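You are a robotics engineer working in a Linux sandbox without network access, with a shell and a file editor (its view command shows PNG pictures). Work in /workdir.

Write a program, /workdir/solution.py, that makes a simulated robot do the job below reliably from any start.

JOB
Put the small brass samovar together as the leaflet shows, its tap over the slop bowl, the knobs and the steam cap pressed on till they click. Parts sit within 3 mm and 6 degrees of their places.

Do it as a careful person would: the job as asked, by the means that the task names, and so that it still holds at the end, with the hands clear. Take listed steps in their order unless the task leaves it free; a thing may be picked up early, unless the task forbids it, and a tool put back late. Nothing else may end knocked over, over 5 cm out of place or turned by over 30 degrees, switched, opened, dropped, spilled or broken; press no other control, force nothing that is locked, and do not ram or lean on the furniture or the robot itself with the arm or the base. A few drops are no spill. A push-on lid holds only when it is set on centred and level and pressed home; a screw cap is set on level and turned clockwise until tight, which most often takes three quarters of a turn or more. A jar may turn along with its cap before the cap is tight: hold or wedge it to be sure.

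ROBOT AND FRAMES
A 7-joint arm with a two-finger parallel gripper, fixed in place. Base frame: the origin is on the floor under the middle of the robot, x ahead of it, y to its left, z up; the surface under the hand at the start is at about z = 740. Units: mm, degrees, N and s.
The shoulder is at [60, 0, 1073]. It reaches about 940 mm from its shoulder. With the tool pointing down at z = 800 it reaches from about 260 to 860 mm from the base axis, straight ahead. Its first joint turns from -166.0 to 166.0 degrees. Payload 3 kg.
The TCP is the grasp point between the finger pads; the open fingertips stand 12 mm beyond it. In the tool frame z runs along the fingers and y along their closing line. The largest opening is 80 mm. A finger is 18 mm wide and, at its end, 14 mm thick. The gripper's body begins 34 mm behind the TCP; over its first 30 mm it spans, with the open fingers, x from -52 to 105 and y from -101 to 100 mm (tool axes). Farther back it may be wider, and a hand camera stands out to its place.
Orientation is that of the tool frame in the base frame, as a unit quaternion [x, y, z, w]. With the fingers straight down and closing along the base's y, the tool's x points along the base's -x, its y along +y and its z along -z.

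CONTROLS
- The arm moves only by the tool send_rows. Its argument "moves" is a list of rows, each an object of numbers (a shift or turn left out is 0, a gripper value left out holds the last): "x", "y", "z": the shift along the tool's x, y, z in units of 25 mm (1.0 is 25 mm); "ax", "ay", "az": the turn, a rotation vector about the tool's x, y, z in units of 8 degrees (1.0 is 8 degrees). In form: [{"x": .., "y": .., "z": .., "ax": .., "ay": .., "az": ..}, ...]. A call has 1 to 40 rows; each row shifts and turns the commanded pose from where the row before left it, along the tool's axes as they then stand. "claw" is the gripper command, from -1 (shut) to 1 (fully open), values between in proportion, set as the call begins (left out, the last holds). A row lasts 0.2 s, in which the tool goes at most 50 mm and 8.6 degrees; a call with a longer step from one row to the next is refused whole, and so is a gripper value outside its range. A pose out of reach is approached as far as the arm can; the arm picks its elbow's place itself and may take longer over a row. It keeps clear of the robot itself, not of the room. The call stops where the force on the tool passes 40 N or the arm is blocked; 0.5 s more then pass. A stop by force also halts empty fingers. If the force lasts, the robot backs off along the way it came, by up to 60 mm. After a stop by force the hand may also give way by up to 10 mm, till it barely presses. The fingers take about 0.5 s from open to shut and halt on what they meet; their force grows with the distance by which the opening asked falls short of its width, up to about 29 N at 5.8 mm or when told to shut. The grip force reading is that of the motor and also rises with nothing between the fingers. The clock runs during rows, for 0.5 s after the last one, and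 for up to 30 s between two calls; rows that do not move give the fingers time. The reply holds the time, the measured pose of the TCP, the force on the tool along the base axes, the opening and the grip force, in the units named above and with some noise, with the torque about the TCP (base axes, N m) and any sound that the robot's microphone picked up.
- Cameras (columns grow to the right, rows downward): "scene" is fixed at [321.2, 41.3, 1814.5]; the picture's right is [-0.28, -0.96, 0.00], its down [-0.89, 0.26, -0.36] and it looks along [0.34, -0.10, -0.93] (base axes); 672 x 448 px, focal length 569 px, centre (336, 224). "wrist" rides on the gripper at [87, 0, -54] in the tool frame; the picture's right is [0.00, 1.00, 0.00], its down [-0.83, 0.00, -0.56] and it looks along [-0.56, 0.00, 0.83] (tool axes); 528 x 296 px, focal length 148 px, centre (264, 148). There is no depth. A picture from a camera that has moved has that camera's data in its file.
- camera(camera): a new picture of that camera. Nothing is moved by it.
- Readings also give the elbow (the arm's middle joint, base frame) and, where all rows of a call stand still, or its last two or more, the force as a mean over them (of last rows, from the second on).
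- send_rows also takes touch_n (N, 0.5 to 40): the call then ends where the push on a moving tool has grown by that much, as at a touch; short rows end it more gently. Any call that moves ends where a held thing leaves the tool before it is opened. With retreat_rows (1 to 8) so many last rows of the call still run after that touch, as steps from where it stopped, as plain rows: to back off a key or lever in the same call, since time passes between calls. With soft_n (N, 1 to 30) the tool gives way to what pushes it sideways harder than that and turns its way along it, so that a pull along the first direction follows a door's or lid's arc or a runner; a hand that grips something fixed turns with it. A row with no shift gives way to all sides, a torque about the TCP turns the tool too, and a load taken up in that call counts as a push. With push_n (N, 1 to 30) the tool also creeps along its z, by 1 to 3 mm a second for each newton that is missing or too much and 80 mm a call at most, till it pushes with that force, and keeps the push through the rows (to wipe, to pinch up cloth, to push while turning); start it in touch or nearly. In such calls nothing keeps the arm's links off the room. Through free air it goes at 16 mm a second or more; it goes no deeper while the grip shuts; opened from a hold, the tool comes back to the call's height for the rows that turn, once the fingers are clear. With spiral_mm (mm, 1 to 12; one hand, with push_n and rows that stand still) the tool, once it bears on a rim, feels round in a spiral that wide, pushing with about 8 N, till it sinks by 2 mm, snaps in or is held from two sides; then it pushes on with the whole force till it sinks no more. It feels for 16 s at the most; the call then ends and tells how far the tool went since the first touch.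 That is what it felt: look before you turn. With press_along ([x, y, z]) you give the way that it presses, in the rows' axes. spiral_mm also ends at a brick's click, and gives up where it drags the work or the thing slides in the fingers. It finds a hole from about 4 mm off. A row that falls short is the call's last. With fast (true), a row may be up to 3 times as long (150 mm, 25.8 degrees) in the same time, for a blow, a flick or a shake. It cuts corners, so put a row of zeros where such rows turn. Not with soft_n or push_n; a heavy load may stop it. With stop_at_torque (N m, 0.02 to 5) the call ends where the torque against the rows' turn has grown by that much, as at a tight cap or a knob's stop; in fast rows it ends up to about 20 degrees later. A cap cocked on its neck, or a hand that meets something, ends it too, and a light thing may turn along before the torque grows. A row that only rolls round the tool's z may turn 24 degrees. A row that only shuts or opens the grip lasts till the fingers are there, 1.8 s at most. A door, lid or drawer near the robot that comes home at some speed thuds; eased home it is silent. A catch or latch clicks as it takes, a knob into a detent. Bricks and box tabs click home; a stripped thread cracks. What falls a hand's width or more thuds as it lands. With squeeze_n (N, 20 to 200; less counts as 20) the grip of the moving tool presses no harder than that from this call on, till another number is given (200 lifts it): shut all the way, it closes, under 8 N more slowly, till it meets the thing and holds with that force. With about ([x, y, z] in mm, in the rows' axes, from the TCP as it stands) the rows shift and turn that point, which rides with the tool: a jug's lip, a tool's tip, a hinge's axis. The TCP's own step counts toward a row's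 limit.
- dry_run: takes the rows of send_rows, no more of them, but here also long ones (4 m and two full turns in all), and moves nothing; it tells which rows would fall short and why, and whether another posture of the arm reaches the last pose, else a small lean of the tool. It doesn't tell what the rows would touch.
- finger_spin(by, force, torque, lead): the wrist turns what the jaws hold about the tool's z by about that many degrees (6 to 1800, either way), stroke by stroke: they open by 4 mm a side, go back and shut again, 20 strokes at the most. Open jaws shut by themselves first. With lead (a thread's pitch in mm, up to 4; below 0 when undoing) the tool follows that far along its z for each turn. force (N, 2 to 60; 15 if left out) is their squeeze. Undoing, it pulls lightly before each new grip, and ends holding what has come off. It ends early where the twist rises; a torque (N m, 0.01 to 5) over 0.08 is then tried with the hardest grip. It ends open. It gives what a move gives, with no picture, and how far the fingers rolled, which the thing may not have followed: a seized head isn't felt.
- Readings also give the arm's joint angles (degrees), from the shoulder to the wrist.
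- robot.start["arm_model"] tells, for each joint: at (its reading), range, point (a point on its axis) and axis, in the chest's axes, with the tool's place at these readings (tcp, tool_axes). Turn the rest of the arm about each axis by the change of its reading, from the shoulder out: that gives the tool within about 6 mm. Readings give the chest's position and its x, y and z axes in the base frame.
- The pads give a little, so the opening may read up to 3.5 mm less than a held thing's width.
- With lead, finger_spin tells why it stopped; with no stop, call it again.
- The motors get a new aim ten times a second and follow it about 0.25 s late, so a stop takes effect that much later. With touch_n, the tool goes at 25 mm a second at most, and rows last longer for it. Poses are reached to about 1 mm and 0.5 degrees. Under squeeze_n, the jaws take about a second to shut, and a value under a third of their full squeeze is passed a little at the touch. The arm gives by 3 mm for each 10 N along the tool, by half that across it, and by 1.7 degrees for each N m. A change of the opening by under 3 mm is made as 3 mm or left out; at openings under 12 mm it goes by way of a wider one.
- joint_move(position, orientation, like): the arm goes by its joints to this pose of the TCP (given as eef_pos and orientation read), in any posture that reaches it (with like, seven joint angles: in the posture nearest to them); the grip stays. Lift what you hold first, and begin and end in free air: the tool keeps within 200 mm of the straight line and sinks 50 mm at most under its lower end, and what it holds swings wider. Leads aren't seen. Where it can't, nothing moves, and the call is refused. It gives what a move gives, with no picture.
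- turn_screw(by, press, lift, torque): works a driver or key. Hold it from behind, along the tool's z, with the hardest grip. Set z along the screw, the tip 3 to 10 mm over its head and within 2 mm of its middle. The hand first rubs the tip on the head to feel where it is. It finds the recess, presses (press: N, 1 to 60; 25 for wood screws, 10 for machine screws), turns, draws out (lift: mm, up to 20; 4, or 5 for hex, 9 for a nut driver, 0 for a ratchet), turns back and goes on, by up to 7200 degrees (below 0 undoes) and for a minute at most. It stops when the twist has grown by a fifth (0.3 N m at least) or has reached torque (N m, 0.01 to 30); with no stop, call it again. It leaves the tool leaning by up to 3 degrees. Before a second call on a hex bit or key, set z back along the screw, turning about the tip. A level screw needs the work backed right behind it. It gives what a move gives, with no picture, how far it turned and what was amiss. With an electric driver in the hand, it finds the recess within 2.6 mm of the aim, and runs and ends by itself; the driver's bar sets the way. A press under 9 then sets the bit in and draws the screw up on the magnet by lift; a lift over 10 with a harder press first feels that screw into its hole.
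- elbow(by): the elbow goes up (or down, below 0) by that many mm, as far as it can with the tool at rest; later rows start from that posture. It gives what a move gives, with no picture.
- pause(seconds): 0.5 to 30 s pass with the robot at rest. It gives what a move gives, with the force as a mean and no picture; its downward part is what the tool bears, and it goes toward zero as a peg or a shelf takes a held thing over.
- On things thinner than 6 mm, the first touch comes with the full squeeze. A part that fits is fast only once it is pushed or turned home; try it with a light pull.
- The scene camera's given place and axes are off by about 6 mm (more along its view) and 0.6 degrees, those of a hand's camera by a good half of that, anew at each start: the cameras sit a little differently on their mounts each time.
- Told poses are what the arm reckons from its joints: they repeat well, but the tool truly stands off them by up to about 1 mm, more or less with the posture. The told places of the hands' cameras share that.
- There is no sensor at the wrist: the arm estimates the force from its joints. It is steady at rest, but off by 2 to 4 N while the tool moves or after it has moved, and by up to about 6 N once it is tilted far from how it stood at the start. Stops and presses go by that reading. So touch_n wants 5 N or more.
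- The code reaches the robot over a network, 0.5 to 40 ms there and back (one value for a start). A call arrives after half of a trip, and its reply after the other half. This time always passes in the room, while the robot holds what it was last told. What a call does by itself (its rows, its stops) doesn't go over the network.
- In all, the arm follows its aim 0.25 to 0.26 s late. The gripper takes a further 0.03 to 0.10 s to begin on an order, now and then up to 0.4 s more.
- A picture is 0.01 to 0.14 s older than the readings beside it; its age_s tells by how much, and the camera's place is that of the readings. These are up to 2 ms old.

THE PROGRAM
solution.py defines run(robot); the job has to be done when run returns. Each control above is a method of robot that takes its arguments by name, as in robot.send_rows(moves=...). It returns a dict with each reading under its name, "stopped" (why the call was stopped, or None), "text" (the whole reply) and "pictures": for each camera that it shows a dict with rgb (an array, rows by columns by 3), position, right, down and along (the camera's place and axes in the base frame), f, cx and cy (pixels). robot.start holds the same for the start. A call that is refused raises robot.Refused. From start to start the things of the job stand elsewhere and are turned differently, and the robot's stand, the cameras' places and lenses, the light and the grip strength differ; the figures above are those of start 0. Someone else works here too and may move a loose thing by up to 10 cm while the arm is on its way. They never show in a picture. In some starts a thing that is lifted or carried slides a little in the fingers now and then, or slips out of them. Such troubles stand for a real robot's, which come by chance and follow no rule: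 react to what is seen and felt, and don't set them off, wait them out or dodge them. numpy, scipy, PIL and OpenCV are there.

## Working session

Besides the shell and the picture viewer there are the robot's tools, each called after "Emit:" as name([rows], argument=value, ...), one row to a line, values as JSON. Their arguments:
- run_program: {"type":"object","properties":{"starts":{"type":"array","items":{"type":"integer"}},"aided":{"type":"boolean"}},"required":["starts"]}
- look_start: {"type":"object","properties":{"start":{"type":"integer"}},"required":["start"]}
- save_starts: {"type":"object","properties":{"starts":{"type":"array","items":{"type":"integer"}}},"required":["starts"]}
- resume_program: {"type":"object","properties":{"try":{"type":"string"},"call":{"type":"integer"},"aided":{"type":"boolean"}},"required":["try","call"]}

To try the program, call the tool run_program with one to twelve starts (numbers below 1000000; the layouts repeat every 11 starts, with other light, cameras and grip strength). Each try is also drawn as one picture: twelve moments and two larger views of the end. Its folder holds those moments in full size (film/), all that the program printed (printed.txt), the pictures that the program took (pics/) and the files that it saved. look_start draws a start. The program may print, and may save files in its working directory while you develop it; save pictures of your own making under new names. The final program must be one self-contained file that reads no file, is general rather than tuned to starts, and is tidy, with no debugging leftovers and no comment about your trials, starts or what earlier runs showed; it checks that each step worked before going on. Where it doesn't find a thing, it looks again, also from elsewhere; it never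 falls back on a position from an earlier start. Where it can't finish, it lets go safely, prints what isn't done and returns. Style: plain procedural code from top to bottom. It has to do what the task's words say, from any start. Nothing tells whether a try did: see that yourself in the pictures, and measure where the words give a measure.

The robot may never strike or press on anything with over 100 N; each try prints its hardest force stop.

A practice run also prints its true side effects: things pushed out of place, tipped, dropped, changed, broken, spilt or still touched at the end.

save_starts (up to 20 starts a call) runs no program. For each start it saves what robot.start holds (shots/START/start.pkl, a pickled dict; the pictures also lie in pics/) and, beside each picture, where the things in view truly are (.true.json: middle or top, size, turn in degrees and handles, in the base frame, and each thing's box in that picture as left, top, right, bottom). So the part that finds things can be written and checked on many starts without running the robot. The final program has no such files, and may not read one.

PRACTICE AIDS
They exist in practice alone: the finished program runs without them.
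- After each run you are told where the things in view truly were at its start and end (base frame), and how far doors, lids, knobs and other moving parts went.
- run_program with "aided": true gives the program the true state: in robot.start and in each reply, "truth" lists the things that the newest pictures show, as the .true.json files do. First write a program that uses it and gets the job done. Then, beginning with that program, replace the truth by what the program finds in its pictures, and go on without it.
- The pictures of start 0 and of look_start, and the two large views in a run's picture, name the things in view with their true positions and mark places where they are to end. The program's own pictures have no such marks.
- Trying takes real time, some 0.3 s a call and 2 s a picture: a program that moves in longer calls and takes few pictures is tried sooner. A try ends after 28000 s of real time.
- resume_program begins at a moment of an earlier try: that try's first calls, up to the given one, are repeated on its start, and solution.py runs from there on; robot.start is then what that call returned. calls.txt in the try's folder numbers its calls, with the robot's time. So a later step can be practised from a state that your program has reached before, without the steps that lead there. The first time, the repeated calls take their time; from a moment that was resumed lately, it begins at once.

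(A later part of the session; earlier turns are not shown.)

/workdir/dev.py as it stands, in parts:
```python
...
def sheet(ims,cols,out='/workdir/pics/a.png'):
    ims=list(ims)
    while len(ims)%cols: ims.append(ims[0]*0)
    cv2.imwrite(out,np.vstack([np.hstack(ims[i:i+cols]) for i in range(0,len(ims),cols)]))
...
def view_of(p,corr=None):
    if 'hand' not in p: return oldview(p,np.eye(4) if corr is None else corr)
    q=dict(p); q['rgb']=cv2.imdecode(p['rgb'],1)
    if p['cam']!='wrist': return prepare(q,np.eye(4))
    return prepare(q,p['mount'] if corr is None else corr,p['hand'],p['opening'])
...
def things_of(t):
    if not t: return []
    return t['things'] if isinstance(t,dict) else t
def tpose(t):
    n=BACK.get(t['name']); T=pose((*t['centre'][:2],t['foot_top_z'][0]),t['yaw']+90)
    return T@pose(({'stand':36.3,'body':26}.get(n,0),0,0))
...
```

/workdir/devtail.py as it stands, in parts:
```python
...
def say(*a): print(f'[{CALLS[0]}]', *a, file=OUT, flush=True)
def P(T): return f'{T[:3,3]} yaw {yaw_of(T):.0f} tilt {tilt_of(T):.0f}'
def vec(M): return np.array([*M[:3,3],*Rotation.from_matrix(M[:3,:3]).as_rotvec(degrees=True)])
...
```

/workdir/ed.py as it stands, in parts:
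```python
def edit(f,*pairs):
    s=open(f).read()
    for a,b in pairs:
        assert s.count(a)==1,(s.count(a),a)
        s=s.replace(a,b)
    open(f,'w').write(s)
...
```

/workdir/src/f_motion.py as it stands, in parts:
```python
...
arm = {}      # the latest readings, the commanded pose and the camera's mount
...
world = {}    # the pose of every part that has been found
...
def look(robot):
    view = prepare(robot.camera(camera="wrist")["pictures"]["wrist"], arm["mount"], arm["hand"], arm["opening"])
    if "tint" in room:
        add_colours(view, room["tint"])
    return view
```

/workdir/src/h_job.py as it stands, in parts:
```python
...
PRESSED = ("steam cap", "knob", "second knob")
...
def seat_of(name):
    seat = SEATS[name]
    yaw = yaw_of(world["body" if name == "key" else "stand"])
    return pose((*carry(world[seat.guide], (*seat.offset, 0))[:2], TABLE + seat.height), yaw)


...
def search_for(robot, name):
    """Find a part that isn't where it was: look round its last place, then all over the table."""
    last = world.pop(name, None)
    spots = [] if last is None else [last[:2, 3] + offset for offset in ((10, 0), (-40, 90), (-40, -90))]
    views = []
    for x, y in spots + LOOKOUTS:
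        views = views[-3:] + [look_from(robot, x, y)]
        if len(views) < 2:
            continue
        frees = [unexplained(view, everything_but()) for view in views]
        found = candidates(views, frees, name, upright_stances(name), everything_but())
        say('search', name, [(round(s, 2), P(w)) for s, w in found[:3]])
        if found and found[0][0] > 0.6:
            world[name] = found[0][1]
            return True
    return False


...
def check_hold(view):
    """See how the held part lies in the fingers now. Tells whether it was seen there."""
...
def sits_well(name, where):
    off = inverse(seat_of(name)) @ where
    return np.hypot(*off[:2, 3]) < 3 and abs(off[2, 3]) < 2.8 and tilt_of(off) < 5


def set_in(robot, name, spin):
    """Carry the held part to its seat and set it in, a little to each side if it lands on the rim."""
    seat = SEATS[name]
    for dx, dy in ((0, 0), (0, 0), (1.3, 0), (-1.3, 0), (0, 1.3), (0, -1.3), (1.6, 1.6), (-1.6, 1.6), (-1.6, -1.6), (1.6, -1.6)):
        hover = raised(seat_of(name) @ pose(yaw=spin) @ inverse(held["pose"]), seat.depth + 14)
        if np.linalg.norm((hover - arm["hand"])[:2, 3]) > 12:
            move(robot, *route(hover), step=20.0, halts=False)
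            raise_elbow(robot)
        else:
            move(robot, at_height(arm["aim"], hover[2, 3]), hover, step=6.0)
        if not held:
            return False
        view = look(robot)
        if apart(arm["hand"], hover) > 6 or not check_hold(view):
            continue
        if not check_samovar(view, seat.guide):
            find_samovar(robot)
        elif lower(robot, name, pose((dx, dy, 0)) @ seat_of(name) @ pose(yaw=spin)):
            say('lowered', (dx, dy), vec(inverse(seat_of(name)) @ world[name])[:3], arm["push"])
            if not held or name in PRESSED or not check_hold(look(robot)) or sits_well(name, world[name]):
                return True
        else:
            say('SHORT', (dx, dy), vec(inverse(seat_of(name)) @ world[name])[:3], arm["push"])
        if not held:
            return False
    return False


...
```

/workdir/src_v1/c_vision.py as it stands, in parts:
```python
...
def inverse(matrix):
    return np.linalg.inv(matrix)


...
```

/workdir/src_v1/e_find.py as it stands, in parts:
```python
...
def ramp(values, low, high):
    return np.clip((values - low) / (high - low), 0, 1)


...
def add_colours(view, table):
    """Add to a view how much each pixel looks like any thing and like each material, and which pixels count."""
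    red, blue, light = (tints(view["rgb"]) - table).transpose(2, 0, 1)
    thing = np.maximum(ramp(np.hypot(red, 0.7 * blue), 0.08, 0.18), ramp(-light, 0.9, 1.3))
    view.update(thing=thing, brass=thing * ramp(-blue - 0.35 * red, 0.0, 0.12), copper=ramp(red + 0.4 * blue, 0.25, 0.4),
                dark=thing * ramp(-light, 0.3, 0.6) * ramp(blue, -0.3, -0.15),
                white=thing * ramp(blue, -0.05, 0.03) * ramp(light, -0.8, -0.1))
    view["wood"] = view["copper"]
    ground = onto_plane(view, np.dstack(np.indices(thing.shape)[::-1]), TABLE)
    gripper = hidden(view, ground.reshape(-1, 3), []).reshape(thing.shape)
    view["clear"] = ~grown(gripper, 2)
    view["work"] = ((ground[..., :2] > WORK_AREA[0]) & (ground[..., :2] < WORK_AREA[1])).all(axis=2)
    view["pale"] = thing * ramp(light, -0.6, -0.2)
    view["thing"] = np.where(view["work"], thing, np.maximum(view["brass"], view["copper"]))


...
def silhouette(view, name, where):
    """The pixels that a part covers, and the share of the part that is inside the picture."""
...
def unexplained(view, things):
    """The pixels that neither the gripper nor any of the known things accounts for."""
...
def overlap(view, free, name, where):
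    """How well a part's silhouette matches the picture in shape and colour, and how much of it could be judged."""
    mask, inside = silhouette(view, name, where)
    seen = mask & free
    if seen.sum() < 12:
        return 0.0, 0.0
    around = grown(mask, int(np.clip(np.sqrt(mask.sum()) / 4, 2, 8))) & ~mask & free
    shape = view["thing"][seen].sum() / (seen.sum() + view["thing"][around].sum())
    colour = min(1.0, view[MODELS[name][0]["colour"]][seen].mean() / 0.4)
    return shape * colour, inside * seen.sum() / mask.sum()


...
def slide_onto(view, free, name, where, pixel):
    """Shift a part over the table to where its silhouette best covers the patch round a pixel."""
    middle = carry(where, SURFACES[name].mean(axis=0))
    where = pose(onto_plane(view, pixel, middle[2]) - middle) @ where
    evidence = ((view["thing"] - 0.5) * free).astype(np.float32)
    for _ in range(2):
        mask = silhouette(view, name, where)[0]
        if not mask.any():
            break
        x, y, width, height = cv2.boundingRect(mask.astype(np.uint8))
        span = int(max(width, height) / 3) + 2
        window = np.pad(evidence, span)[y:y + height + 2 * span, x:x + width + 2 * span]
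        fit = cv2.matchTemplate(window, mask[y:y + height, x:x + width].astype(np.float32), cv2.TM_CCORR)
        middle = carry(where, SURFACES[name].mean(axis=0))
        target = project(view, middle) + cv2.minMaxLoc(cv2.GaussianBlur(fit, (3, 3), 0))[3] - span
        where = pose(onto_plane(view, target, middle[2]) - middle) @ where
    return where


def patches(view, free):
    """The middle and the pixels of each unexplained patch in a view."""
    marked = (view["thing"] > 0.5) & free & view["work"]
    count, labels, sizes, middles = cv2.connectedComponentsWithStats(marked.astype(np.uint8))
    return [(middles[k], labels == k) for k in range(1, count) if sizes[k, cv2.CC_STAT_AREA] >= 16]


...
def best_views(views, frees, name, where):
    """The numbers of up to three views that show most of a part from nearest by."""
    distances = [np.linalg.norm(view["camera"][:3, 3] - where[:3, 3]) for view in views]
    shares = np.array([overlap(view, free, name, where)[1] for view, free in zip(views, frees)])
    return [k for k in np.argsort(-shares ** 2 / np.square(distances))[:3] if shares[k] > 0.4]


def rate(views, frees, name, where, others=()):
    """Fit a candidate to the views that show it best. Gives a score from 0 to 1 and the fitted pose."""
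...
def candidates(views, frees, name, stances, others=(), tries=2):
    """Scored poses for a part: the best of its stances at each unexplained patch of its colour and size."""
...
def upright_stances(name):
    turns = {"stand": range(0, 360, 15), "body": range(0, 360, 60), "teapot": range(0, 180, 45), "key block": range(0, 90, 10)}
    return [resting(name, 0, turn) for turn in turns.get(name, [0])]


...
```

```bash
cd /workdir && cat src/b_models.py src/c_vision.py src/d_fit.py
```

```text
# ---------------------------------------------------------------- the parts
# A part's frame has its origin under its axis and z up; in the finished samovar its x points to the back.

TABLE = 740.0
BOWL_RING = (-104.1, 0.0)
TAP = (-84.0, 0.0)
PINS = ((0.0, 40.7), (0.0, -40.7))
VENT = (40.7, 0.0)


def solid(colour, profile, origin=(0, 0, 0), axis=(0, 0, 1), arc=(0, 360), square=False):
    """A solid of revolution from its section, a list of (radius, height) running anticlockwise."""
    section = np.array(profile, float)
    frame = np.eye(4)
    frame[:3, :3] = Rotation.align_vectors([axis], [(0, 0, 1)])[0].as_matrix()
    frame[:3, 3] = origin
    filled = np.zeros((int(section[:, 1].max() * 4) + 8, int(section[:, 0].max() * 4) + 8), np.uint8)
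    past_axis = np.where(section[:, :1] > 0, section, section - (2, 0))
    cv2.fillPoly(filled, [np.round((past_axis * 4 + (0, 3)) * 16).astype(np.int32)], 1, shift=4)
    filled = cv2.erode(filled, np.ones((5, 5), np.uint8)).astype(bool)
    return {"colour": colour, "section": section, "frame": frame, "filled": filled, "arc": arc, "square": square}


def rod(colour, start, end, radius):
    axis = np.subtract(end, start)
    length = np.linalg.norm(axis)
    return solid(colour, [(0, 0), (radius, 0), (radius, length), (0, length)], start, axis / length)


def bent_rod(colour, points, radius):
    return [rod(colour, a, b, radius) for a, b in zip(points, points[1:])]


MODELS = {
    "stand": [
        solid("brass", [(0, 0), (69.7, 0), (71.5, 6.1), (66, 4.5), (0, 4.5)], arc=(-141, 141)),
        solid("brass", [(0, 0), (45.2, 0), (46.2, 7.7), (24.8, 16), (23.3, 26.8), (18.7, 25), (18.5, 16),
                        (0, 16)]),
        solid("brass", [(0, 0), (39.2, 0), (40.3, 6.1), (36, 4.5), (0, 4.5)], (*BOWL_RING, 0), arc=(90, 270)),
        solid("brass", [(21, 1), (24, 1), (23.4, 7.8), (20.9, 7.8)], (*BOWL_RING, 0)),
        rod("brass", (-58, 42, 5), (-102, 40, 5), 1.3), rod("brass", (-58, -42, 5), (-102, -40, 5), 1.3)],
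    "slop bowl": [solid("brass", [(0, 0), (19.6, 0), (20.5, 7), (29.1, 25), (29.6, 27), (25.7, 27), (17.2, 4), (0, 4)])],
    "ash cup": [solid("dark", [(0, 0), (17, 0), (18, 1.5), (18, 22), (15, 22), (15, 3), (0, 3)])],
    "collar": [solid("brass", [(24.6, 0), (29.5, 0), (28.6, 5), (28.6, 42), (29.6, 42), (30.2, 44), (25.4, 44),
                               (25.5, 29), (20, 29), (20, 26), (24.5, 24)])],
    "grate": [solid("dark", [(0, 0), (24.3, 0), (24.3, 4), (6, 4), (6, 21), (4, 23), (0, 23)])],
    "body": [
        solid("brass", [(16, 0), (24.7, 0), (24.7, 9.5), (33, 12), (42, 17), (49.4, 23.8), (54.3, 34), (56.4, 45),
                        (57.2, 56), (57, 68), (56.6, 79), (54.2, 92), (55.2, 96), (51, 96), (50.4, 80), (53.5, 56),
                        (52, 40), (48, 29), (41, 21), (32, 16), (23, 14), (22, 23), (20, 23), (20, 12), (15.5, 12)]),
        solid("brass", [(0, 16), (9, 21), (10.3, 47.2), (6.8, 47.2), (6, 26), (0, 26)], (*TAP, 0)),
        rod("brass", (-50, 0, 30), (-78, 0, 30), 5),
        *bent_rod("brass", [(-92, 0, 30), (-101, 0, 29.5), (-104.5, 0, 24), (-104.5, 0, 9.5)], 4),
        rod("dark", (-23, 78, 84), (23, 78, 84), 5.8), rod("dark", (-23, -78, 84), (23, -78, 84), 5.8)],
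    "tube": [solid("copper", [(15.7, 0), (18.7, 0), (18.7, 137), (15.7, 137)])],
    "key": [
        solid("brass", [(0, 0), (4.3, 0), (5.5, 2), (5.5, 20), (9, 20), (9, 23), (5, 25), (0, 25)]),
        rod("brass", (-3, 0, 38.2), (3, 0, 38.2), 13.6)],
    "key block": [solid("wood", [(0, 0), (39, 0), (39, 26), (0, 26)], square=True)],
    "ring": [solid("brass", [(47.5, 0), (49.7, 1), (49.7, 7), (55.9, 7.2), (56.4, 8.6), (53.3, 9.8), (54.4, 17),
                             (49.1, 16.2), (49.8, 9.6), (46.9, 8.9)])],
    "lid": [
        solid("brass", [(45, 0), (48.7, 1), (48.7, 7), (55.3, 7), (54.6, 8.7), (52.2, 12), (28, 12.8), (23.6, 14.6),
                        (24, 26.2), (19.1, 26.2), (19.8, 7), (45, 7)]),
        rod("brass", (*PINS[0], 10), (*PINS[0], 21), 2.8), rod("brass", (*PINS[1], 10), (*PINS[1], 21), 2.8),
        solid("brass", [(2, 10), (3.6, 10), (3.6, 19), (2, 19)], (*VENT, 0))],
    "knob": [solid("dark", [(3.7, 0), (7.5, 0), (7.1, 5), (8.8, 13), (8.8, 18), (6.9, 22), (0, 22), (0, 12), (3.7, 12)])],
    "steam cap": [solid("brass", [(5, 0), (7.7, 0), (8, 13.2), (3, 17), (0, 17), (0, 11), (5, 11)])],
    "crown": [solid("brass", [(20, 0), (22.9, 0), (22.8, 19.5), (29.4, 25.7), (30.2, 40), (26.8, 40), (26.3, 29.4),
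                              (19.3, 29.4)])],
    "teapot": [
        solid("white", [(0, 0), (24.5, 0), (24.5, 10), (31, 16), (35.3, 22), (36.6, 28), (35.2, 34), (32.4, 41), (26, 46),
                        (23.5, 47.5), (23.7, 56), (20, 56), (19.5, 46), (32, 30), (22, 12), (0, 12)]),
        *bent_rod("white", [(0, 32, 22.3), (0, 44.7, 27.3), (0, 50.2, 43.5), (0, 57.5, 51.4)], 4),
        *bent_rod("white", [(0, -31, 41.5), (0, -49, 43.6), (0, -56.3, 37), (0, -56.5, 29.5), (0, -51.5, 23.5),
                            (0, -32, 20.5)], 4)],
    "sieve": [solid("white", [(0, 0), (15, 0), (17.2, 4), (18.5, 29), (22.8, 29), (23.3, 40), (17.5, 40), (15, 4), (0, 4)])],
    "china lid": [
        solid("white", [(0, 0), (15.5, 0), (16.5, 2), (16.5, 7), (23.1, 7), (23.6, 9), (17, 13), (6, 14.5), (0, 14.5)]),
        solid("red", [(0, 12), (5.5, 12), (7, 19), (7, 25), (4, 28), (0, 28)])],
}

MODELS["second knob"] = MODELS["knob"]
ROUND = [name for name in MODELS if name not in ("stand", "body", "key", "key block", "lid", "teapot")]

# Straight edges of one finger and of the palm in the hand's frame, with y counted from the finger's pad.
GRIPPER_EDGES = np.array([
    [(-9, 14.5, -6), (-9, 14.5, 5)], [(-9, 9, -6), (-9, 9.2, 5)], [(-9, 0, -9.25), (-9, 6, -9.35)],
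    [(-9, 17.2, 7.7), (-9, 25.3, 20)], [(-9, 26.5, 25), (-9, 26.4, 30)], [(9, 1.6, 5), (9, 6, 5.1)],
    [(-7, 7.3, 6.3), (7, 7.2, 6.45)], [(9, 9.3, 8.6), (9, 14.3, 17.8)], [(-13.9, -35, 34.2), (-13.9, 40, 34.1)]])


def surface(name, spacing=1.5):
    """Points all over a part's surface."""
    points = []
    for piece in MODELS[name]:
        section, (start, end) = piece["section"], np.radians(piece["arc"])
        for a, b in zip(section, np.roll(section, -1, axis=0)):
            for r, z in np.linspace(a, b, int(np.linalg.norm(b - a) / spacing) + 1, endpoint=False):
                turn = np.linspace(start, end, int(r * (end - start) / spacing) + 2)
                if piece["square"]:
                    r = r / np.sqrt(2) / np.maximum(abs(np.cos(turn)), abs(np.sin(turn)))
                circle = np.column_stack([r * np.cos(turn), r * np.sin(turn), z + 0 * turn])
                points.append(circle @ piece["frame"][:3, :3].T + piece["frame"][:3, 3])
    if name == "stand":
        points.append(np.mgrid[-104:-56:spacing, -39:40:spacing, 4:5].reshape(3, -1).T)
    return np.vstack(points).astype(np.float32)


SURFACES = {name: surface(name) for name in MODELS}
EXTENTS = {name: np.linalg.norm(points, axis=1).max() for name, points in SURFACES.items()}


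# ---------------------------------------------------------------- poses and pictures

def pose(position=(0, 0, 0), yaw=0.0, pitch=0.0):
    """A pose turned by yaw about z and then leaning by pitch, so that its -z points forward along its x."""
    matrix = np.eye(4)
    matrix[:3, :3] = Rotation.from_euler("ZY", [yaw, -pitch], degrees=True).as_matrix()
    matrix[:3, 3] = position
    return matrix


def twist(step):
    """The small motion given by three shifts and a rotation vector."""
    matrix = np.eye(4)
    matrix[:3, :3] = Rotation.from_rotvec(step[3:], degrees=True).as_matrix()
    matrix[:3, 3] = step[:3]
    return matrix


def inverse(matrix):
    return np.linalg.inv(matrix)


def carry(matrix, points):
    return np.asarray(points, float) @ matrix[:3, :3].T + matrix[:3, 3]


def yaw_of(matrix):
    return np.degrees(np.arctan2(-matrix[0, 1], matrix[1, 1]))


def tilt_of(matrix):
    return np.degrees(np.arccos(np.clip(matrix[2, 2], -1, 1)))


def apart(first, second):
    return np.linalg.norm(first[:3, 3] - second[:3, 3])


def wrapped(angle, period=360.0):
    return (angle + period / 2) % period - period / 2


def prepare(picture, correction, hand=None, opening=0.0):
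    """A picture with its corrected camera pose and its colour gradients at twice the resolution."""
    told = np.eye(4)
    told[:3] = np.array([picture[key] for key in ("right", "down", "along", "position")]).T
    told[:3, :3] = Rotation.from_matrix(told[:3, :3]).as_matrix()
    rgb = np.asarray(picture["rgb"], np.float32) / 255
    gain = np.clip(0.36 / np.median(rgb[..., 1]), 0.7, 2.0)
    rough = np.log(cv2.GaussianBlur(rgb, (0, 0), 0.6) * gain + 0.12)
    channels = np.dstack([rough.mean(axis=2), 2.5 * (rough[..., 0] - rough[..., 1]), 1.6 * (rough[..., 2] - rough[..., 1])])
    fine = cv2.resize(channels.astype(np.float32), None, fx=2, fy=2, interpolation=cv2.INTER_CUBIC)
    gx, gy = cv2.Scharr(fine, -1, 1, 0, scale=1 / 16), cv2.Scharr(fine, -1, 0, 1, scale=1 / 16)
    tensor = np.dstack([(gx * gx - gy * gy).sum(axis=2), 2 * (gx * gy).sum(axis=2)])
    return {"told": told, "camera": told @ correction, "f": picture["f"], "rgb": rgb, "tensor": tensor,
            "centre": np.array([picture["cx"], picture["cy"]]) - 0.5, "hand": hand, "opening": opening}


def project(view, points):
    local = carry(inverse(view["camera"]), points)
    return view["centre"] + view["f"] * local[..., :2] / np.maximum(local[..., 2:], 1.0)


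def onto_plane(view, pixels, height):
    """Where the rays through these pixels meet a level plane."""
    flat = (np.asarray(pixels, float) - view["centre"]) / view["f"]
    rays = np.concatenate([flat, np.ones_like(flat[..., :1])], axis=-1) @ view["camera"][:3, :3].T
    eye = view["camera"][:3, 3]
    return eye + rays * (height - eye[2]) / np.minimum(rays[..., 2:], -1e-3)


def in_frame(view, pixels, margin=3):
    size = np.array(view["rgb"].shape[1::-1])
    return ((pixels > margin) & (pixels < size - 1 - margin)).all(axis=-1)


def sample(image, pixels):
    """Interpolated image values at an array of pixel positions of shape (rows, columns, 2)."""
    return cv2.remap(image, pixels.astype(np.float32), None, cv2.INTER_LINEAR)


def edge_strength(view, pixels, normals):
    """The colour change per pixel across the given normals, less the change along them."""
    tensor = sample(view["tensor"], pixels * 2 + 0.5)
    nx, ny = normals[..., 0], normals[..., 1]
    return np.sqrt(np.maximum(tensor[..., 0] * (nx * nx - ny * ny) + tensor[..., 1] * 2 * nx * ny, 0))


# ---------------------------------------------------------------- what a model shows to a camera

def solid_edges(piece, eye, spacing):
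    """Points along a solid's creases and outlines as seen from eye, with their tangents and outline flags."""
    section = piece["section"]
    eye = carry(inverse(piece["frame"]), eye)
    reach, bearing = np.hypot(eye[0], eye[1]), np.arctan2(eye[1], eye[0])
    sides = np.roll(section, -1, axis=0) - section
    lengths = np.linalg.norm(sides, axis=1)
    normals = np.stack([sides[:, 1], -sides[:, 0]], axis=1) / lengths[:, None]
    start, end = np.radians(piece["arc"])
    rows = []
    for i, (r, z) in enumerate(section):
        if r > 0:
            count = int(np.clip(r * (end - start) / spacing, 12, 120))
            a = start + (np.arange(count) + 0.5) * (end - start) / count
            facing = [n[0] * (reach * np.cos(a - bearing) - r) + n[1] * (eye[2] - z) > 0 for n in normals[[i - 1, i]]]
            outline = facing[0] != facing[1]
            keep = outline | (facing[0] & (normals[i - 1] @ normals[i] < 0.8))
            rows.append(np.stack([r * np.cos(a), r * np.sin(a), z + 0 * a, -np.sin(a), np.cos(a), 0 * a, outline], 1)[keep])
        along = normals[i, 0] * reach
        offset = normals[i, 0] * r + normals[i, 1] * (z - eye[2])
        if abs(offset) < abs(along) and r + section[(i + 1) % len(section), 0] > 0 and end - start > 6:
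            count = max(1, round(lengths[i] / spacing))
            rr, zz = (section[i] + sides[i] * ((np.arange(count) + 0.5) / count)[:, None]).T
            dr, dz = sides[i] / lengths[i]
            for a in bearing + np.arccos(offset / along) * np.array([-1, 1]):
                rest = np.tile([dr * np.cos(a), dr * np.sin(a), dz, 1], (count, 1))
                rows.append(np.column_stack([rr * np.cos(a), rr * np.sin(a), zz, rest]))
    rows = np.vstack(rows)
    return carry(piece["frame"], rows[:, :3]), rows[:, 3:6] @ piece["frame"][:3, :3].T, rows[:, 6] > 0


def hidden(view, points, things):
    """Which points the given (name, pose) pairs or the gripper hide from the camera."""
    rays = view["camera"][:3, 3] - points
    distances = np.linalg.norm(rays, axis=1, keepdims=True)
    rays = rays / distances
    covered = np.zeros(len(points), bool)
    for name, where in things:
        offsets = where[:3, 3] - points
        along = np.maximum((offsets * rays).sum(axis=1), 0)
        if not len(points) or ((offsets ** 2).sum(axis=1) - along ** 2).min() > EXTENTS[name] ** 2:
            continue
        for piece in MODELS[name]:
            into = inverse(where @ piece["frame"])
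            origins, directions = carry(into, points), rays @ into[:3, :3].T
            radius, height = piece["section"].max(axis=0)
            middle = (np.array([0, 0, height / 2]) - origins)
            nearest = (middle * directions).sum(axis=1)
            half = np.sqrt(np.maximum(radius ** 2 + height ** 2 / 4 - (middle ** 2).sum(axis=1) + nearest ** 2, 0))
            test = np.flatnonzero((half > 0) & (nearest + half > 0) & ~covered)
            first, last = np.maximum(nearest - half, 0.3)[test, None], (nearest + half)[test, None]
            steps = first + (last - first) * np.linspace(0, 1, int(np.hypot(2 * radius, height) / 1.5) + 4)
            x, y, z = (origins[test, k, None] + steps * directions[test, k, None] for k in range(3))
            rows = np.clip(z * 4 + 3.5, 0, piece["filled"].shape[0] - 1).astype(int)
            columns = np.minimum(np.hypot(x, y) * 4 + 0.5, piece["filled"].shape[1] - 1).astype(int)
            covered[test] = piece["filled"][rows, columns].any(axis=1)
    if view["hand"] is not None:
        into = inverse(view["hand"])
        eye, ends = carry(into, view["camera"][:3, 3]), carry(into, points)
        for plane in (-10.0, -5.0, 0.0, 5.0, 10.0):
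            share = (plane - eye[0]) / np.where(abs(ends[:, 0] - eye[0]) > 1e-6, ends[:, 0] - eye[0], 1e-6)
            _, y, z = (eye + share[:, None] * (ends - eye)).T
            beyond = abs(y) - view["opening"] / 2
            flare = np.clip((z - 5) * 0.68, 0, 12.5)
            finger = (z > -10.5) & (beyond > np.minimum(flare, 3) - 1.0) & (beyond < 15.5 + flare)
            covered |= (share > 0) & (share < 1.03) & (finger | ((z > 31) & (abs(y) < 105)))
    return covered


def visible_edges(view, name, where, others=(), first=0):
    """A model's edge points that the camera sees: points and tangents in its own frame, and outline flags."""
    eye = view["camera"][:3, 3]
    spacing = 1.5 * np.linalg.norm(eye - where[:3, 3]) / view["f"]
    found = [solid_edges(piece, carry(inverse(where), eye), spacing) for piece in MODELS[name][first:]]
    points, tangents, outline = (np.concatenate(column) for column in zip(*found))
    placed = carry(where, points)
    keep = in_frame(view, project(view, placed))
    keep[keep] = ~hidden(view, placed[keep], [(name, where), *others])
    return points[keep], tangents[keep], outline[keep]


def pixels_and_normals(view, where, points, tangents):
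    pixels = project(view, carry(where, points))
    along = project(view, carry(where, points + 0.1 * tangents)) - pixels
    along /= np.linalg.norm(along, axis=1, keepdims=True) + 1e-9
    return pixels, along[:, ::-1] * (1, -1)


def nearest_edges(view, pixels, normals, reach):
    """How far along its normal the nearest picture edge lies from each pixel, and that edge's strength."""
    offsets = np.arange(-int(reach * 4) - 1, int(reach * 4) + 2) / 4
    profile = edge_strength(view, pixels[:, None] + offsets[:, None] * normals[:, None], normals[:, None])
    before, middle, after = profile[:, :-2], profile[:, 1:-1], profile[:, 2:]
    merit = ((middle > before) & (middle >= after)) * np.sqrt(middle) * np.exp(-(offsets[1:-1] / reach) ** 2 * 1.5)
    rows, best = np.arange(len(pixels)), merit.argmax(axis=1)
    a, b, c = before[rows, best], middle[rows, best], after[rows, best]
    shift = offsets[best + 1] + 0.125 * (a - c) / np.minimum(a - 2 * b + c, -1e-9)
    found = merit[rows, best] > 0
    return np.where(found, shift, 0), np.where(found, b, 0)


def clarity(strength):
    """An edge's strength on a scale from 0 (grain) to 1 (plain to see)."""
    return strength ** 2 / (strength ** 2 + 0.05 ** 2)

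# ---------------------------------------------------------------- fitting a model to pictures

def edge_scores(view, poses, points, tangents):
    """How well the edge points match the picture for each of many poses that lie close together."""
    _, normals = pixels_and_normals(view, poses[len(poses) // 2], points, tangents)
    pixels = project(view, np.einsum("kij,nj->kni", poses[:, :3, :3], points) + poses[:, None, :3, 3])
    return np.sqrt(np.minimum(edge_strength(view, pixels, normals), 0.25)).mean(axis=1)


def search(views, things, span, pivot, others=()):
    """The motion of things, as one piece, that best lays their edges onto the pictures, out of a grid of motions.
    The span is how far it goes each way: three shifts along the pivot's axes and three turns about them."""
    seen = [(view, where, *visible_edges(view, name, where, [*things[:k], *things[k + 1:], *others])[:2])
            for view in views for k, (name, where) in enumerate(things)]
    seen = [entry for entry in seen if len(entry[2]) >= 8]
    if not seen:
        return np.eye(4)
    pixel = min(apart(view["camera"], where) / view["f"] for view, where, _, _ in seen)
    placed = np.vstack([carry(inverse(pivot) @ where, points) for _, where, points, _ in seen])
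    levers = np.sqrt((placed ** 2).sum(axis=1).mean() - (placed ** 2).mean(axis=0))
    counts = np.array(span) * (1, 1, 1, *np.radians(levers)) / pixel / 0.7
    while np.prod(2 * np.ceil(counts) + 1) > 5000:
        counts *= 0.9
    shares = np.meshgrid(*(np.linspace(-1, 1, 2 * n + 1) if n else 0 for n in np.ceil(counts).astype(int)))
    shares = np.stack(shares, axis=-1).reshape(-1, 6)
    motions = np.tile(np.eye(4), (len(shares), 1, 1))
    motions[:, :3, :3] = Rotation.from_rotvec((shares * span)[:, 3:], degrees=True).as_matrix()
    motions[:, :3, 3] = (shares * span)[:, :3]
    motions = pivot @ motions @ inverse(pivot)
    every = len(placed) // 500 + 1
    scores = sum(len(points) * edge_scores(view, motions @ where, points[::every], tangents[::every])
                 for view, where, points, tangents in seen)
    return motions[np.argmax(scores * (1 - 0.05 * np.linalg.norm(shares, axis=1)))]


def edge_equations(view, where, points, tangents, reach):
    """Each point's distance to its picture edge, that match's weight, and the distance's slope per mm of motion."""
    pixels, normals = pixels_and_normals(view, where, points, tangents)
    shift, strength = nearest_edges(view, pixels, normals, reach)
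    local = carry(inverse(view["camera"]) @ where, points)
    slope = np.column_stack([normals, -(normals * local[:, :2]).sum(axis=1) / local[:, 2]]) * view["f"] / local[:, 2:]
    weight = clarity(strength) / (1 + (shift / (0.3 * reach)) ** 2) ** 2
    return shift, weight, slope @ view["camera"][:3, :3].T


def motion_slopes(slope, placed, frame):
    """Turn slopes per mm in the base frame into slopes per shift along, and degree about, the axes of a frame."""
    slope = slope @ frame[:3, :3]
    return np.hstack([slope, np.radians(np.cross(carry(inverse(frame), placed), slope))])


def shift_onto_edges(views, things, freedom, pivot, others=(), reach=2.5):
    """The motion that pulls things, as one piece, onto the picture edges, and the share of their edges that match.
    Freedom is how far they may well be off: three shifts along the pivot's axes and three turns about them."""
    freedom, total = np.array(freedom, float), np.zeros(6)
    motion, match = np.eye(4), 0.0
    for number, reach in enumerate(np.geomspace(reach, 1.75, 16)):
        if number in (0, 8):
            moved = [(name, motion @ where) for name, where in things]
            seen = [(view, things[k][1], *visible_edges(view, *moved[k], [*moved[:k], *moved[k + 1:], *others])[:2])
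                    for view in views for k in range(len(things))]
            seen = [entry for entry in seen if len(entry[2]) >= 8]
        if not seen:
            return motion, 0.0
        normal, right, weights = np.eye(6), -total.copy(), []
        for view, where, points, tangents in seen:
            shift, weight, slope = edge_equations(view, motion @ where, points, tangents, reach)
            rows = motion_slopes(slope, carry(motion @ where, points), pivot) * freedom
            normal += rows.T @ (rows * weight[:, None])
            right += rows.T @ (shift * weight)
            weights.append(weight)
        total += 1.5 * np.linalg.solve(normal, right)
        motion = pivot @ twist(total * freedom) @ inverse(pivot)
        match = np.concatenate(weights).mean()
    return motion, match


def refine(views, name, where, freedom, others=(), pivot=None, reach=2.5):
    """One part's pose pulled onto the picture edges, and the share of its edges that match."""
    motion, match = shift_onto_edges(views, [(name, where)], freedom, where if pivot is None else pivot, others, reach)
    return motion @ where, match


def locate(views, things, span, pivot, others=()):
    """The motion within a span that lays things onto the picture edges, and the share of their edges that match."""
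    rough = search(views, things, span, pivot, others)
    moved = [(name, rough @ where) for name, where in things]
    fine, match = shift_onto_edges(views, moved, np.minimum(span, (1, 1, 1, 2, 2, 2)), pivot, others, 2.0)
    return fine @ rough, match


def gripper_edges(opening):
    """Points along the edges of both fingers and the palm, and their tangents, in the hand's frame."""
    starts, ends = (GRIPPER_EDGES + (0, opening / 2, 0)).transpose(1, 0, 2)
    points = np.linspace(starts, ends, 10).reshape(-1, 3)
    tangents = np.tile((ends - starts) / np.linalg.norm(ends - starts, axis=1, keepdims=True), (10, 1))
    return np.vstack([points, points * (1, -1, 1)]), np.vstack([tangents, tangents * (1, -1, 1)])


def rough_mount(views):
    """The shift of the wrist camera from its told place that lays the gripper's edges onto the pictures."""
    points, tangents = gripper_edges(views[0]["opening"])
    shifts = np.mgrid[-9:9.1:0.75, -9:9.1:0.75, -14:14.1:1].reshape(3, -1).T
    scores = 0
    for view in views:
        hands = np.repeat(view["hand"][None], len(shifts), axis=0)
        hands[:, :3, 3] -= shifts @ view["told"][:3, :3].T
        scores = scores + edge_scores({**view, "camera": view["told"]}, hands, points[::2], tangents[::2])
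    return pose(shifts[scores.argmax()])


def fit_mount(views, mount, things=()):
    """The wrist camera's offset from its told place, from the gripper's edges and those of things on the table."""
    names, poses = [name for name, _ in things], [where for _, where in things]
    freedom = np.array([4, 4, 4, 0.4, 0.4, 0.4] + [5, 5, 3] * len(things))
    seen = [(view, None, *gripper_edges(view["opening"])) for view in views]
    seen += [(view, k, *visible_edges(view, name, where, things[:k] + things[k + 1:])[:2])
             for view in views for k, (name, where) in enumerate(things)]
    for reach in np.geomspace(3.5, 1.75, 30):
        normal, right = np.eye(len(freedom)), np.zeros(len(freedom))
        right[3:6] = -Rotation.from_matrix(mount[:3, :3]).as_rotvec(degrees=True) / freedom[3:6]
        for view, k, points, tangents in seen:
            if len(points) < 8:
                continue
            view["camera"] = view["told"] @ mount
            where = view["hand"] if k is None else poses[k]
            shift, weight, slope = edge_equations(view, where, points, tangents, reach)
            rows = np.zeros((len(points), len(freedom)))
            rows[:, :6] = -motion_slopes(slope, carry(where, points), view["camera"])
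            if k is not None:
                rows[:, 6 + 3 * k:9 + 3 * k] = motion_slopes(slope, carry(where, points), where)[:, [0, 1, 5]]
                rows[:, 8 + 3 * k] *= names[k] not in ROUND
                weight = weight * 0.3
            rows *= freedom
            normal += rows.T @ (rows * weight[:, None])
            right += rows.T @ (shift * weight)
        step = 1.5 * np.linalg.solve(normal, right) * freedom
        mount = mount @ twist(step[:6])
        poses = [where @ pose((x, y, 0), turn) for where, (x, y, turn) in zip(poses, step[6:].reshape(-1, 3))]
    for view in views:
        view["camera"] = view["told"] @ mount
    return mount
```

```bash
cd /workdir && cat dev.py pv.py ml.py ed.py; python3 - <<'E'
import pickle,cv2,numpy as np
L=pickle.load(open('runs/022_start0/log.pkl','rb'))
ims=[cv2.imdecode(L[k]['rgb'],1)[:,:,::-1] for k in (2,3,4,1)]
cv2.imwrite('pics/a.png',cv2.resize(np.vstack([np.hstack(ims[:2]),np.hstack(ims[2:])]),None,fx=1.4,fy=1.4))
print([t for t in L[3]['truth'] if 'body' in t['name']] if isinstance(L[3]['truth'],list) else [t for t in L[3]['truth']['things'] if 'body' in t['name']])
E
```

```text
import pickle,glob,sys,time,json,re
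for _f in sorted(glob.glob('/workdir/src/[a-z]_*.py')): exec(compile(open(_f).read(),_f,'exec'))
FLIP=np.diag([-1.,1,-1,1])
def loadlog(run):
    return pickle.load(open(glob.glob(f'/workdir/runs/{run:03d}_*')[0]+'/log.pkl','rb'))
def oldview(p,corr=np.eye(4)):
    H=np.eye(4); H[:3,:3]=Rotation.from_quat(p['quat']).as_matrix(); H[:3,3]=p['tcp']
    return prepare(p,corr,H@FLIP if p['cam']=='wrist' else None,p['width'])
def overlay(view,things,K=4,half=None,tag='',others=()):
    im=(255*np.clip(view['rgb'][:,:,::-1],0,1)**0.8).astype(np.uint8)
    im=cv2.resize(im,None,fx=K,fy=K,interpolation=cv2.INTER_CUBIC); allp=[]
    for n,T in things:
        P,t,o=visible_edges(view,n,T,[x for x in things if x[1] is not T]+list(others))
        if not len(P): continue
        px=project(view,carry(T,P)); allp.append(px)
        for q,oo in zip((px+.5)*K-.5,o): cv2.circle(im,(int(q[0]*16),int(q[1]*16)),14,(0,0,255) if oo else (255,80,0),-1,cv2.LINE_AA,4)
    if half:
        px=np.vstack(allp) if allp else view['centre'][None]; c=(px.min(0)+px.max(0))/2*K
        im=cv2.getRectSubPix(im,(2*half,2*half),(float(int(c[0])+.5),float(int(c[1])+.5)))
    if view['f']<200: im=im[::-1,::-1].copy()
    cv2.putText(im,tag,(3,14),0,.5,(0,255,255),1)
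    return im
def sheet(ims,cols,out='/workdir/pics/a.png'):
    ims=list(ims)
    while len(ims)%cols: ims.append(ims[0]*0)
    cv2.imwrite(out,np.vstack([np.hstack(ims[i:i+cols]) for i in range(0,len(ims),cols)]))
np.set_printoptions(precision=2,suppress=True,linewidth=170)
def view_of(p,corr=None):
    if 'hand' not in p: return oldview(p,np.eye(4) if corr is None else corr)
    q=dict(p); q['rgb']=cv2.imdecode(p['rgb'],1)
    if p['cam']!='wrist': return prepare(q,np.eye(4))
    return prepare(q,p['mount'] if corr is None else corr,p['hand'],p['opening'])
def load15(s):
    return pickle.load(open(f'/workdir/runs/015_start{s}/log.pkl','rb'))
NAMES={'stand':'samovar stand','slop bowl':'slop bowl','ash cup':'ash cup','collar':'draught collar','grate':'fire grate','body':'samovar body','tube':'fire tube','key':'tap key','ring':'rim ring','lid':'brass lid','crown':'samovar crown','teapot':'flowered teapot','sieve':'leaf sieve','china lid':'china lid','knob':'lid knob','steam cap':'steam cap'}
BACK={v:k for k,v in NAMES.items()}
def things_of(t):
    if not t: return []
    return t['things'] if isinstance(t,dict) else t
def tpose(t):
    n=BACK.get(t['name']); T=pose((*t['centre'][:2],t['foot_top_z'][0]),t['yaw']+90)
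    return T@pose(({'stand':36.3,'body':26}.get(n,0),0,0))
def raw(p,g=.8):
    im=cv2.imdecode(p['rgb'],1)[:,:,::-1]
    if p['cam']=='wrist': im=im[::-1,::-1]
    return np.ascontiguousarray((255*(im/255.)**g).astype(np.uint8))
from scipy.optimize import least_squares
NOM=np.array([[0,.83,.56,-86.61],[1,0,0,-.1],[0,.56,-.83,54.41],[0,0,0,1.]])
def vec(M): return np.array([*M[:3,3],*Rotation.from_matrix(M[:3,:3]).as_rotvec(degrees=True)])
def say(*a): print(*a)
def P(T): return f'{T[:3,3]} yaw {yaw_of(T):.0f} tilt {tilt_of(T):.0f}'
def ERR(*a): return ''
import sys
from dev import *
# pv.py RUNDIR name pics... : crops round a part, raw and with its model drawn
L=pickle.load(open(glob.glob('runs/'+sys.argv[1]+'*')[0]+'/log.pkl','rb')); ims=[]; K=int(sys.argv[3]); half=150
for i in map(int,sys.argv[4:]):
    p=L[i]; v=view_of(p); W=(L[i+1] if i+1<len(L) else p)['world']; n=sys.argv[2]; th=[(n,W[n])]; ot=[x for x in W.items() if x[0]!=n]
    px=project(v,carry(W[n],SURFACES[n].mean(0)))*K
    big=cv2.resize((255*np.clip(v['rgb'][:,:,::-1],0,1)**0.7).astype(np.uint8),None,fx=K,fy=K,interpolation=cv2.INTER_CUBIC)
    a=cv2.getRectSubPix(big,(2*half,2*half),(float(px[0]),float(px[1])))[::-1,::-1].copy(); cv2.putText(a,f"{i} {p['tag']}",(3,14),0,.5,(0,255,255),1)
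    ims.append(np.vstack([a,overlay(v,th,K,half,others=ot)]))
sheet(ims,min(len(ims),5))
import sys,cv2,numpy as np,pickle,re,glob
# usage: ml.py run regex scale cols crop [out]
L=pickle.load(open(glob.glob(f'/workdir/runs/{int(sys.argv[1]):03d}_*')[0]+'/log.pkl','rb')); sc=float(sys.argv[3]); cols=int(sys.argv[4]); crop=[int(x) for x in sys.argv[5].split(',')]
ims=[]
for i,p in enumerate(L):
    if not re.search(sys.argv[2],f"{i}:{p['tag']}"): continue
    rgb=np.array(p['rgb']); rgb=rgb if rgb.ndim==3 else cv2.imdecode(rgb,1)
    im=rgb[crop[1]:crop[3],crop[0]:crop[2],::-1]
    if p['cam']=='wrist': im=im[::-1,::-1]
    im=(255*(im/255.)**0.75).astype(np.uint8)
    im=cv2.resize(im,(int((crop[2]-crop[0])*sc),int((crop[3]-crop[1])*sc)),interpolation=cv2.INTER_CUBIC)
    cv2.putText(im,f"{i}:{p['tag']}",(3,14),0,.5,(0,255,255),1); ims.append(im)
while len(ims)%cols: ims.append(ims[0]*0)
cv2.imwrite(sys.argv[6] if len(sys.argv)>6 else 'pics/a.png',np.vstack([np.hstack(ims[i:i+cols]) for i in range(0,len(ims),cols)]))
def edit(f,*pairs):
    s=open(f).read()
    for a,b in pairs:
        assert s.count(a)==1,(s.count(a),a)
        s=s.replace(a,b)
    open(f,'w').write(s)
def swap(f,name,new):
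    import re
    s=open(f).read(); m=re.search(r'^def '+name+r'\(.*?(?=^\S|\Z)',s.replace('\ndef '+name+'(','\ndef '+name+'('),re.S|re.M)
    a=s.index('def '+name+'('); m=re.search(r'\n\n\n|\Z',s[a:]); s=s[:a]+new.strip('\n')+s[a+m.start():]
    open(f,'w').write(s if s.endswith('\n') else s+'\n')
[{'name': 'samovar body', 'centre': [835.0, 233.0, 788.0], 'size': [169.0, 166.0, 96.0], 'yaw': -100.0, 'tilt': 0, 'foot_top_z': [740.0, 836.0]}]
```

View /workdir/pics/a.png

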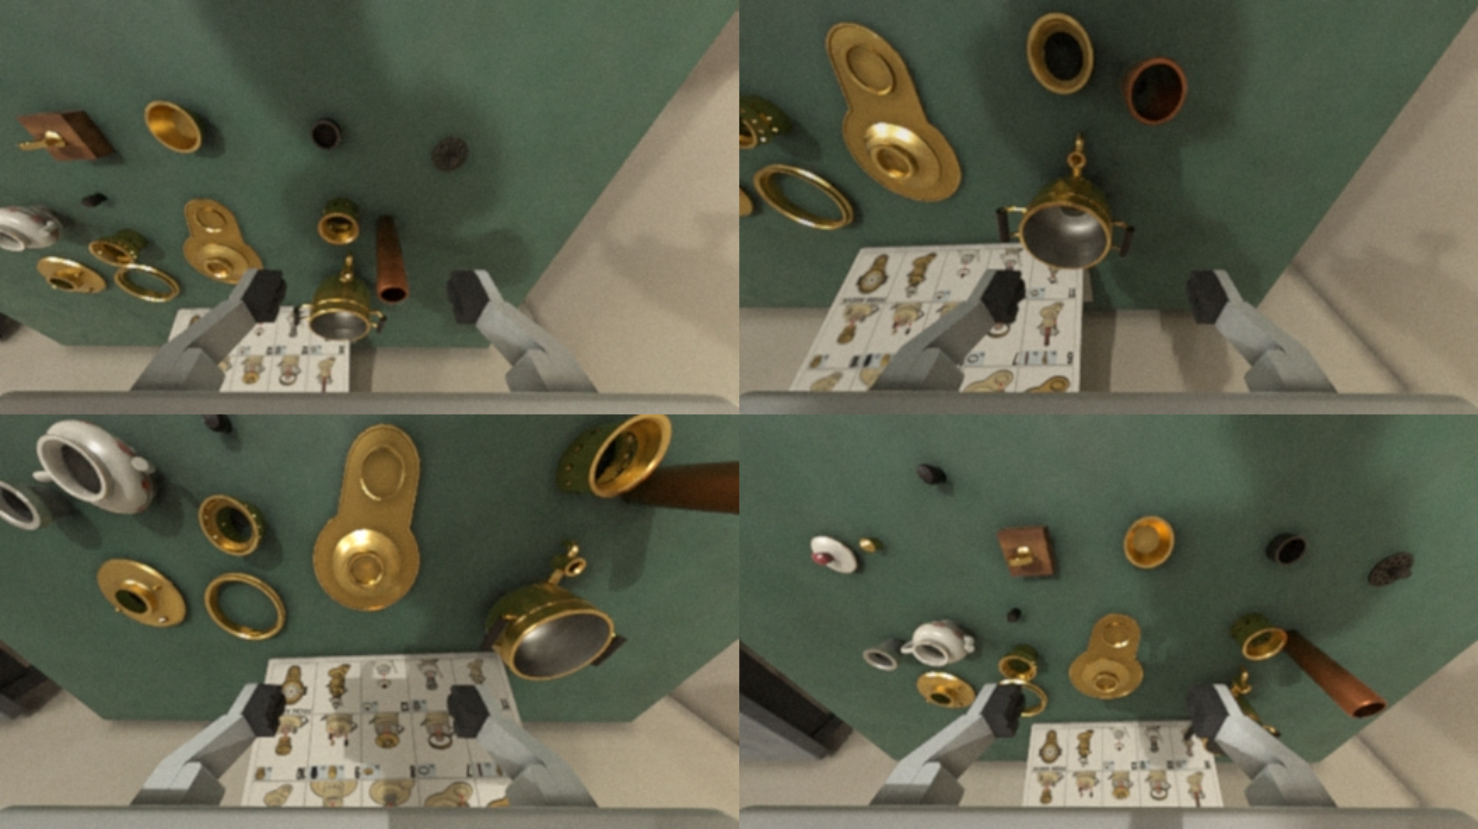

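```bash
cd /workdir && cat t13.py | head -50; cat > t19.py <<'E'
from dev import *
L=pickle.load(open('runs/022_start0/log.pkl','rb'))
mount=L[6]['mount']; tint=L[6]['tint']; W=L[6]['world']
views=[view_of(p,mount) for p in L[:6]]
for v in views: add_colours(v,tint)
T=tpose([t for t in things_of(L[3]['truth']) if 'body' in t['name']][0])
others=list(W.items())
frees=[unexplained(v,others) for v in views]
print(best_views(views,frees,'body',T))
for v,f in zip(views,frees):
    m=silhouette(v,'body',T)[0]
    print(overlap(v,f,'body',T), v['brass'][m&f].mean() if (m&f).any() else 0, v['thing'][m&f].mean() if (m&f).any() else 0)
print(rate(views,frees,'body',T,others))
ims=[]
for k in (2,3,4):
    v=views[k]; m=silhouette(v,'body',T)[0]
    ims.append(np.uint8(255*np.dstack([m*.5,v['thing']*frees[k],v['brass']*frees[k]]))[::-1,::-1])
sheet(ims,2)
E
python3 t19.py
```

```text
from gba import *
C,insts=pickle.load(open('truth15.pkl','rb'))
def go(s):
    W=[n for n in MODELS if n!='key']+['knob']
    t0=time.time(); V=[view_of(p) for p in LOGS[s][1:7]]
    M=fit_mount(V,rough_mount(V[:3])); tt=table_tint(V[1])
    for v in V: add_colours(v,tt)
    truth=[(I['name'],I['T0']) for I in insts if I['start']==s and 3 in I['pics']]; truth+=[('key block',T@pose((0,0,-6))) for n,T in truth if n=='key']
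    things=[]; out=[]
    for least in (.65,.55,.42):
        new=find_upright(V,W,things,least); things+=new; out.append(f'#{len(new)}')
        for n,T in new:
            W.remove(n); d=sorted((np.linalg.norm(T[:2,3]-U[:2,3]),abs(wrapped(yaw_of(T)-yaw_of(U),90 if n=='key block' else 360))*(n not in ROUND and n!='lid'),m) for m,U in truth if m==n)
            if not d or d[0][0]>3.5 or d[0][1]>3: out.append(f'{n} {T[:2,3].round()} {np.round(d[0][:2],1) if d else ""}')
        if least==.65: M=fit_mount(V,M,[t for t in things if t[0]!='key block'])
    print(s,round(time.time()-t0),out,'missing',W,vec(inverse(C[s])@M),flush=True)
if sys.argv[1]=='p':
    import cProfile,pstats; cProfile.run('go(12)','/tmp/p'); pstats.Stats('/tmp/p').sort_stats('tottime').print_stats(14)
else:
  for s in map(int,sys.argv[1:]): go(s)
[np.int64(3), np.int64(4), np.int64(2)]
(np.float64(0.653544675133276), np.float64(1.0)) 0.700404 0.727942
(np.float64(0.6287333341275854), np.float64(0.12175732217573222)) 0.8778624 0.8965798
(np.float64(0.5551779966795082), np.float64(1.0)) 0.575766 0.6129186
(np.float64(0.6222806930276138), np.float64(1.0)) 0.42122468 0.72668713
(np.float64(0.7400915153930692), np.float64(1.0)) 0.5175492 0.8089746
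(np.float64(0.8608471648471335), np.float64(0.5757433121518789)) 0.84004796 0.94064206
(np.float64(0.47189282833861806), array([[  0.99,   0.16,   0.  , 860.12],
       [ -0.16,   0.99,   0.  , 229.52],
       [  0.  ,   0.  ,   1.  , 740.  ],
       [  0.  ,   0.  ,   0.  ,   1.  ]]))
```

View /workdir/pics/a.png

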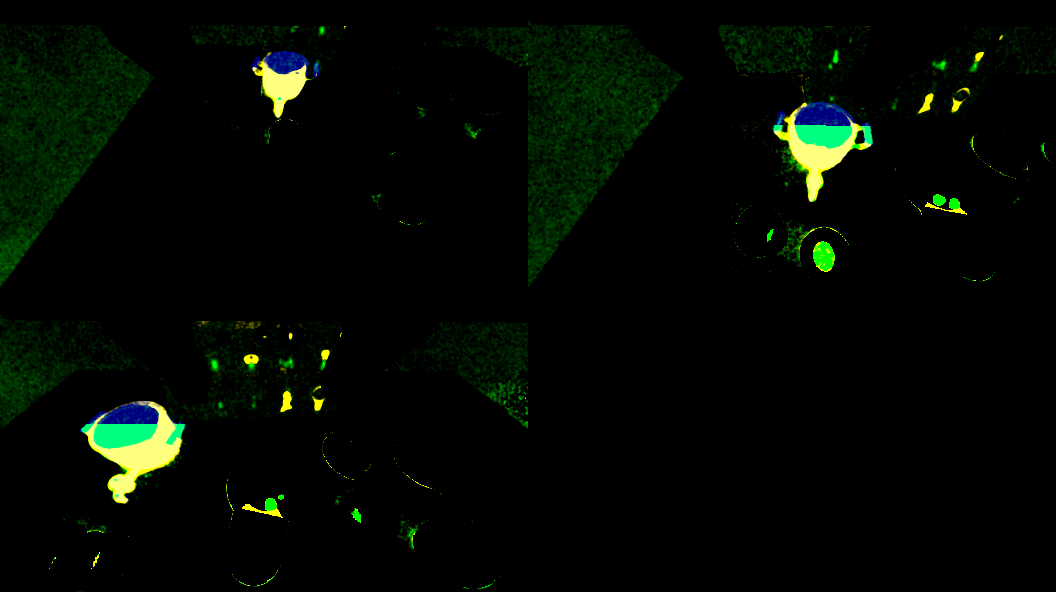

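```bash
cd /workdir && python3 - <<'E'
from ed import *
edit('src/e_find.py',
('''    view["thing"] = np.where(view["work"], thing, np.maximum(view["brass"], view["copper"]))
''','''    view["plain"] = view["work"] | (np.maximum(view["brass"], view["copper"]) > 0.6)
'''),
('''    mask, inside = silhouette(view, name, where)
    seen = mask & free
''','''    mask, inside = silhouette(view, name, where)
    free = free & view["plain"]
    seen = mask & free
'''),
('''    evidence = ((view["thing"] - 0.5) * free).astype(np.float32)''','''    evidence = ((view["thing"] - 0.5) * (free & view["plain"])).astype(np.float32)'''),
('''    marked = (view["thing"] > 0.5) & free & view["work"]''','''    marked = (view["thing"] > 0.5) & free & view["work"]'''),
('''    view["pale"] = thing * ramp(light, -0.6, -0.2)
''','''    view["pale"] = thing * ramp(light, -0.6, -0.2)
'''))
edit('src/h_job.py',
('''            if not held or name in PRESSED or not check_hold(look(robot)) or sits_well(name, world[name]):
                return True
        else:
            say('SHORT', (dx, dy), vec(inverse(seat_of(name)) @ world[name])[:3], arm["push"])
''','''            return True
        say('SHORT', (dx, dy), vec(inverse(seat_of(name)) @ world[name])[:3], arm["push"])
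'''))
E
cat >> t19.py <<'E'
print([(round(s,2),P(w)) for s,w in candidates(views,frees,'body',upright_stances('body'),others)])
E
python3 t19.py; grep -n "STOP" runs/022_start4/trace.txt | cut -c1-250 | tail -12
```

```text
[np.int64(3), np.int64(4), np.int64(2)]
(np.float64(0.8643107846182835), np.float64(0.6992960107274556)) 0.700404 0.99387175
(np.float64(0.7011391034382329), np.float64(0.1087866108786611)) 0.8778624 0.9801738
(np.float64(0.8590903564435984), np.float64(0.5754850922858495)) 0.575766 0.98750293
(np.float64(0.8092093532472935), np.float64(0.7100860420650096)) 0.42122468 0.99093926
(np.float64(0.8966976959811537), np.float64(0.7975037257824144)) 0.5175492 0.99327606
(np.float64(0.9146683147301389), np.float64(0.5349392406784063)) 0.84004796 0.9984864
(np.float64(0.6302912346093308), array([[  0.99,   0.16,   0.  , 860.12],
       [ -0.16,   0.99,   0.  , 229.52],
       [  0.  ,   0.  ,   1.  , 740.  ],
       [  0.  ,   0.  ,   0.  ,   1.  ]]))
[(np.float64(0.55), '[855.68 229.82 740.  ] yaw -10 tilt 0'), (np.float64(0.48), '[856.57 231.06 740.  ] yaw -121 tilt 0')]
86:   [56] pick_up/set_fingers send_ {'claw': -1.0} t 104.0 [464.6, 249.5, 778.5] F [-0.5, 0.6, -1.4] w 58.5 30.4 q [19, 24, 11, 140, -15, 17, 12] STOP stopped in row 1: the force on the tool passed its limit at 40 N (the readings are from af 
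379:   [231] put_in_place/set_in send_  t 394.3 [648.2, 134.5, 882.3] F [1.8, 2.1, -2.2] w 0.0 23.3 q [36, 26, -24, 115, 16, 42, 76] STOP stopped in row 8: the held thing left the tool; the commanded pose is now the measured one 
```

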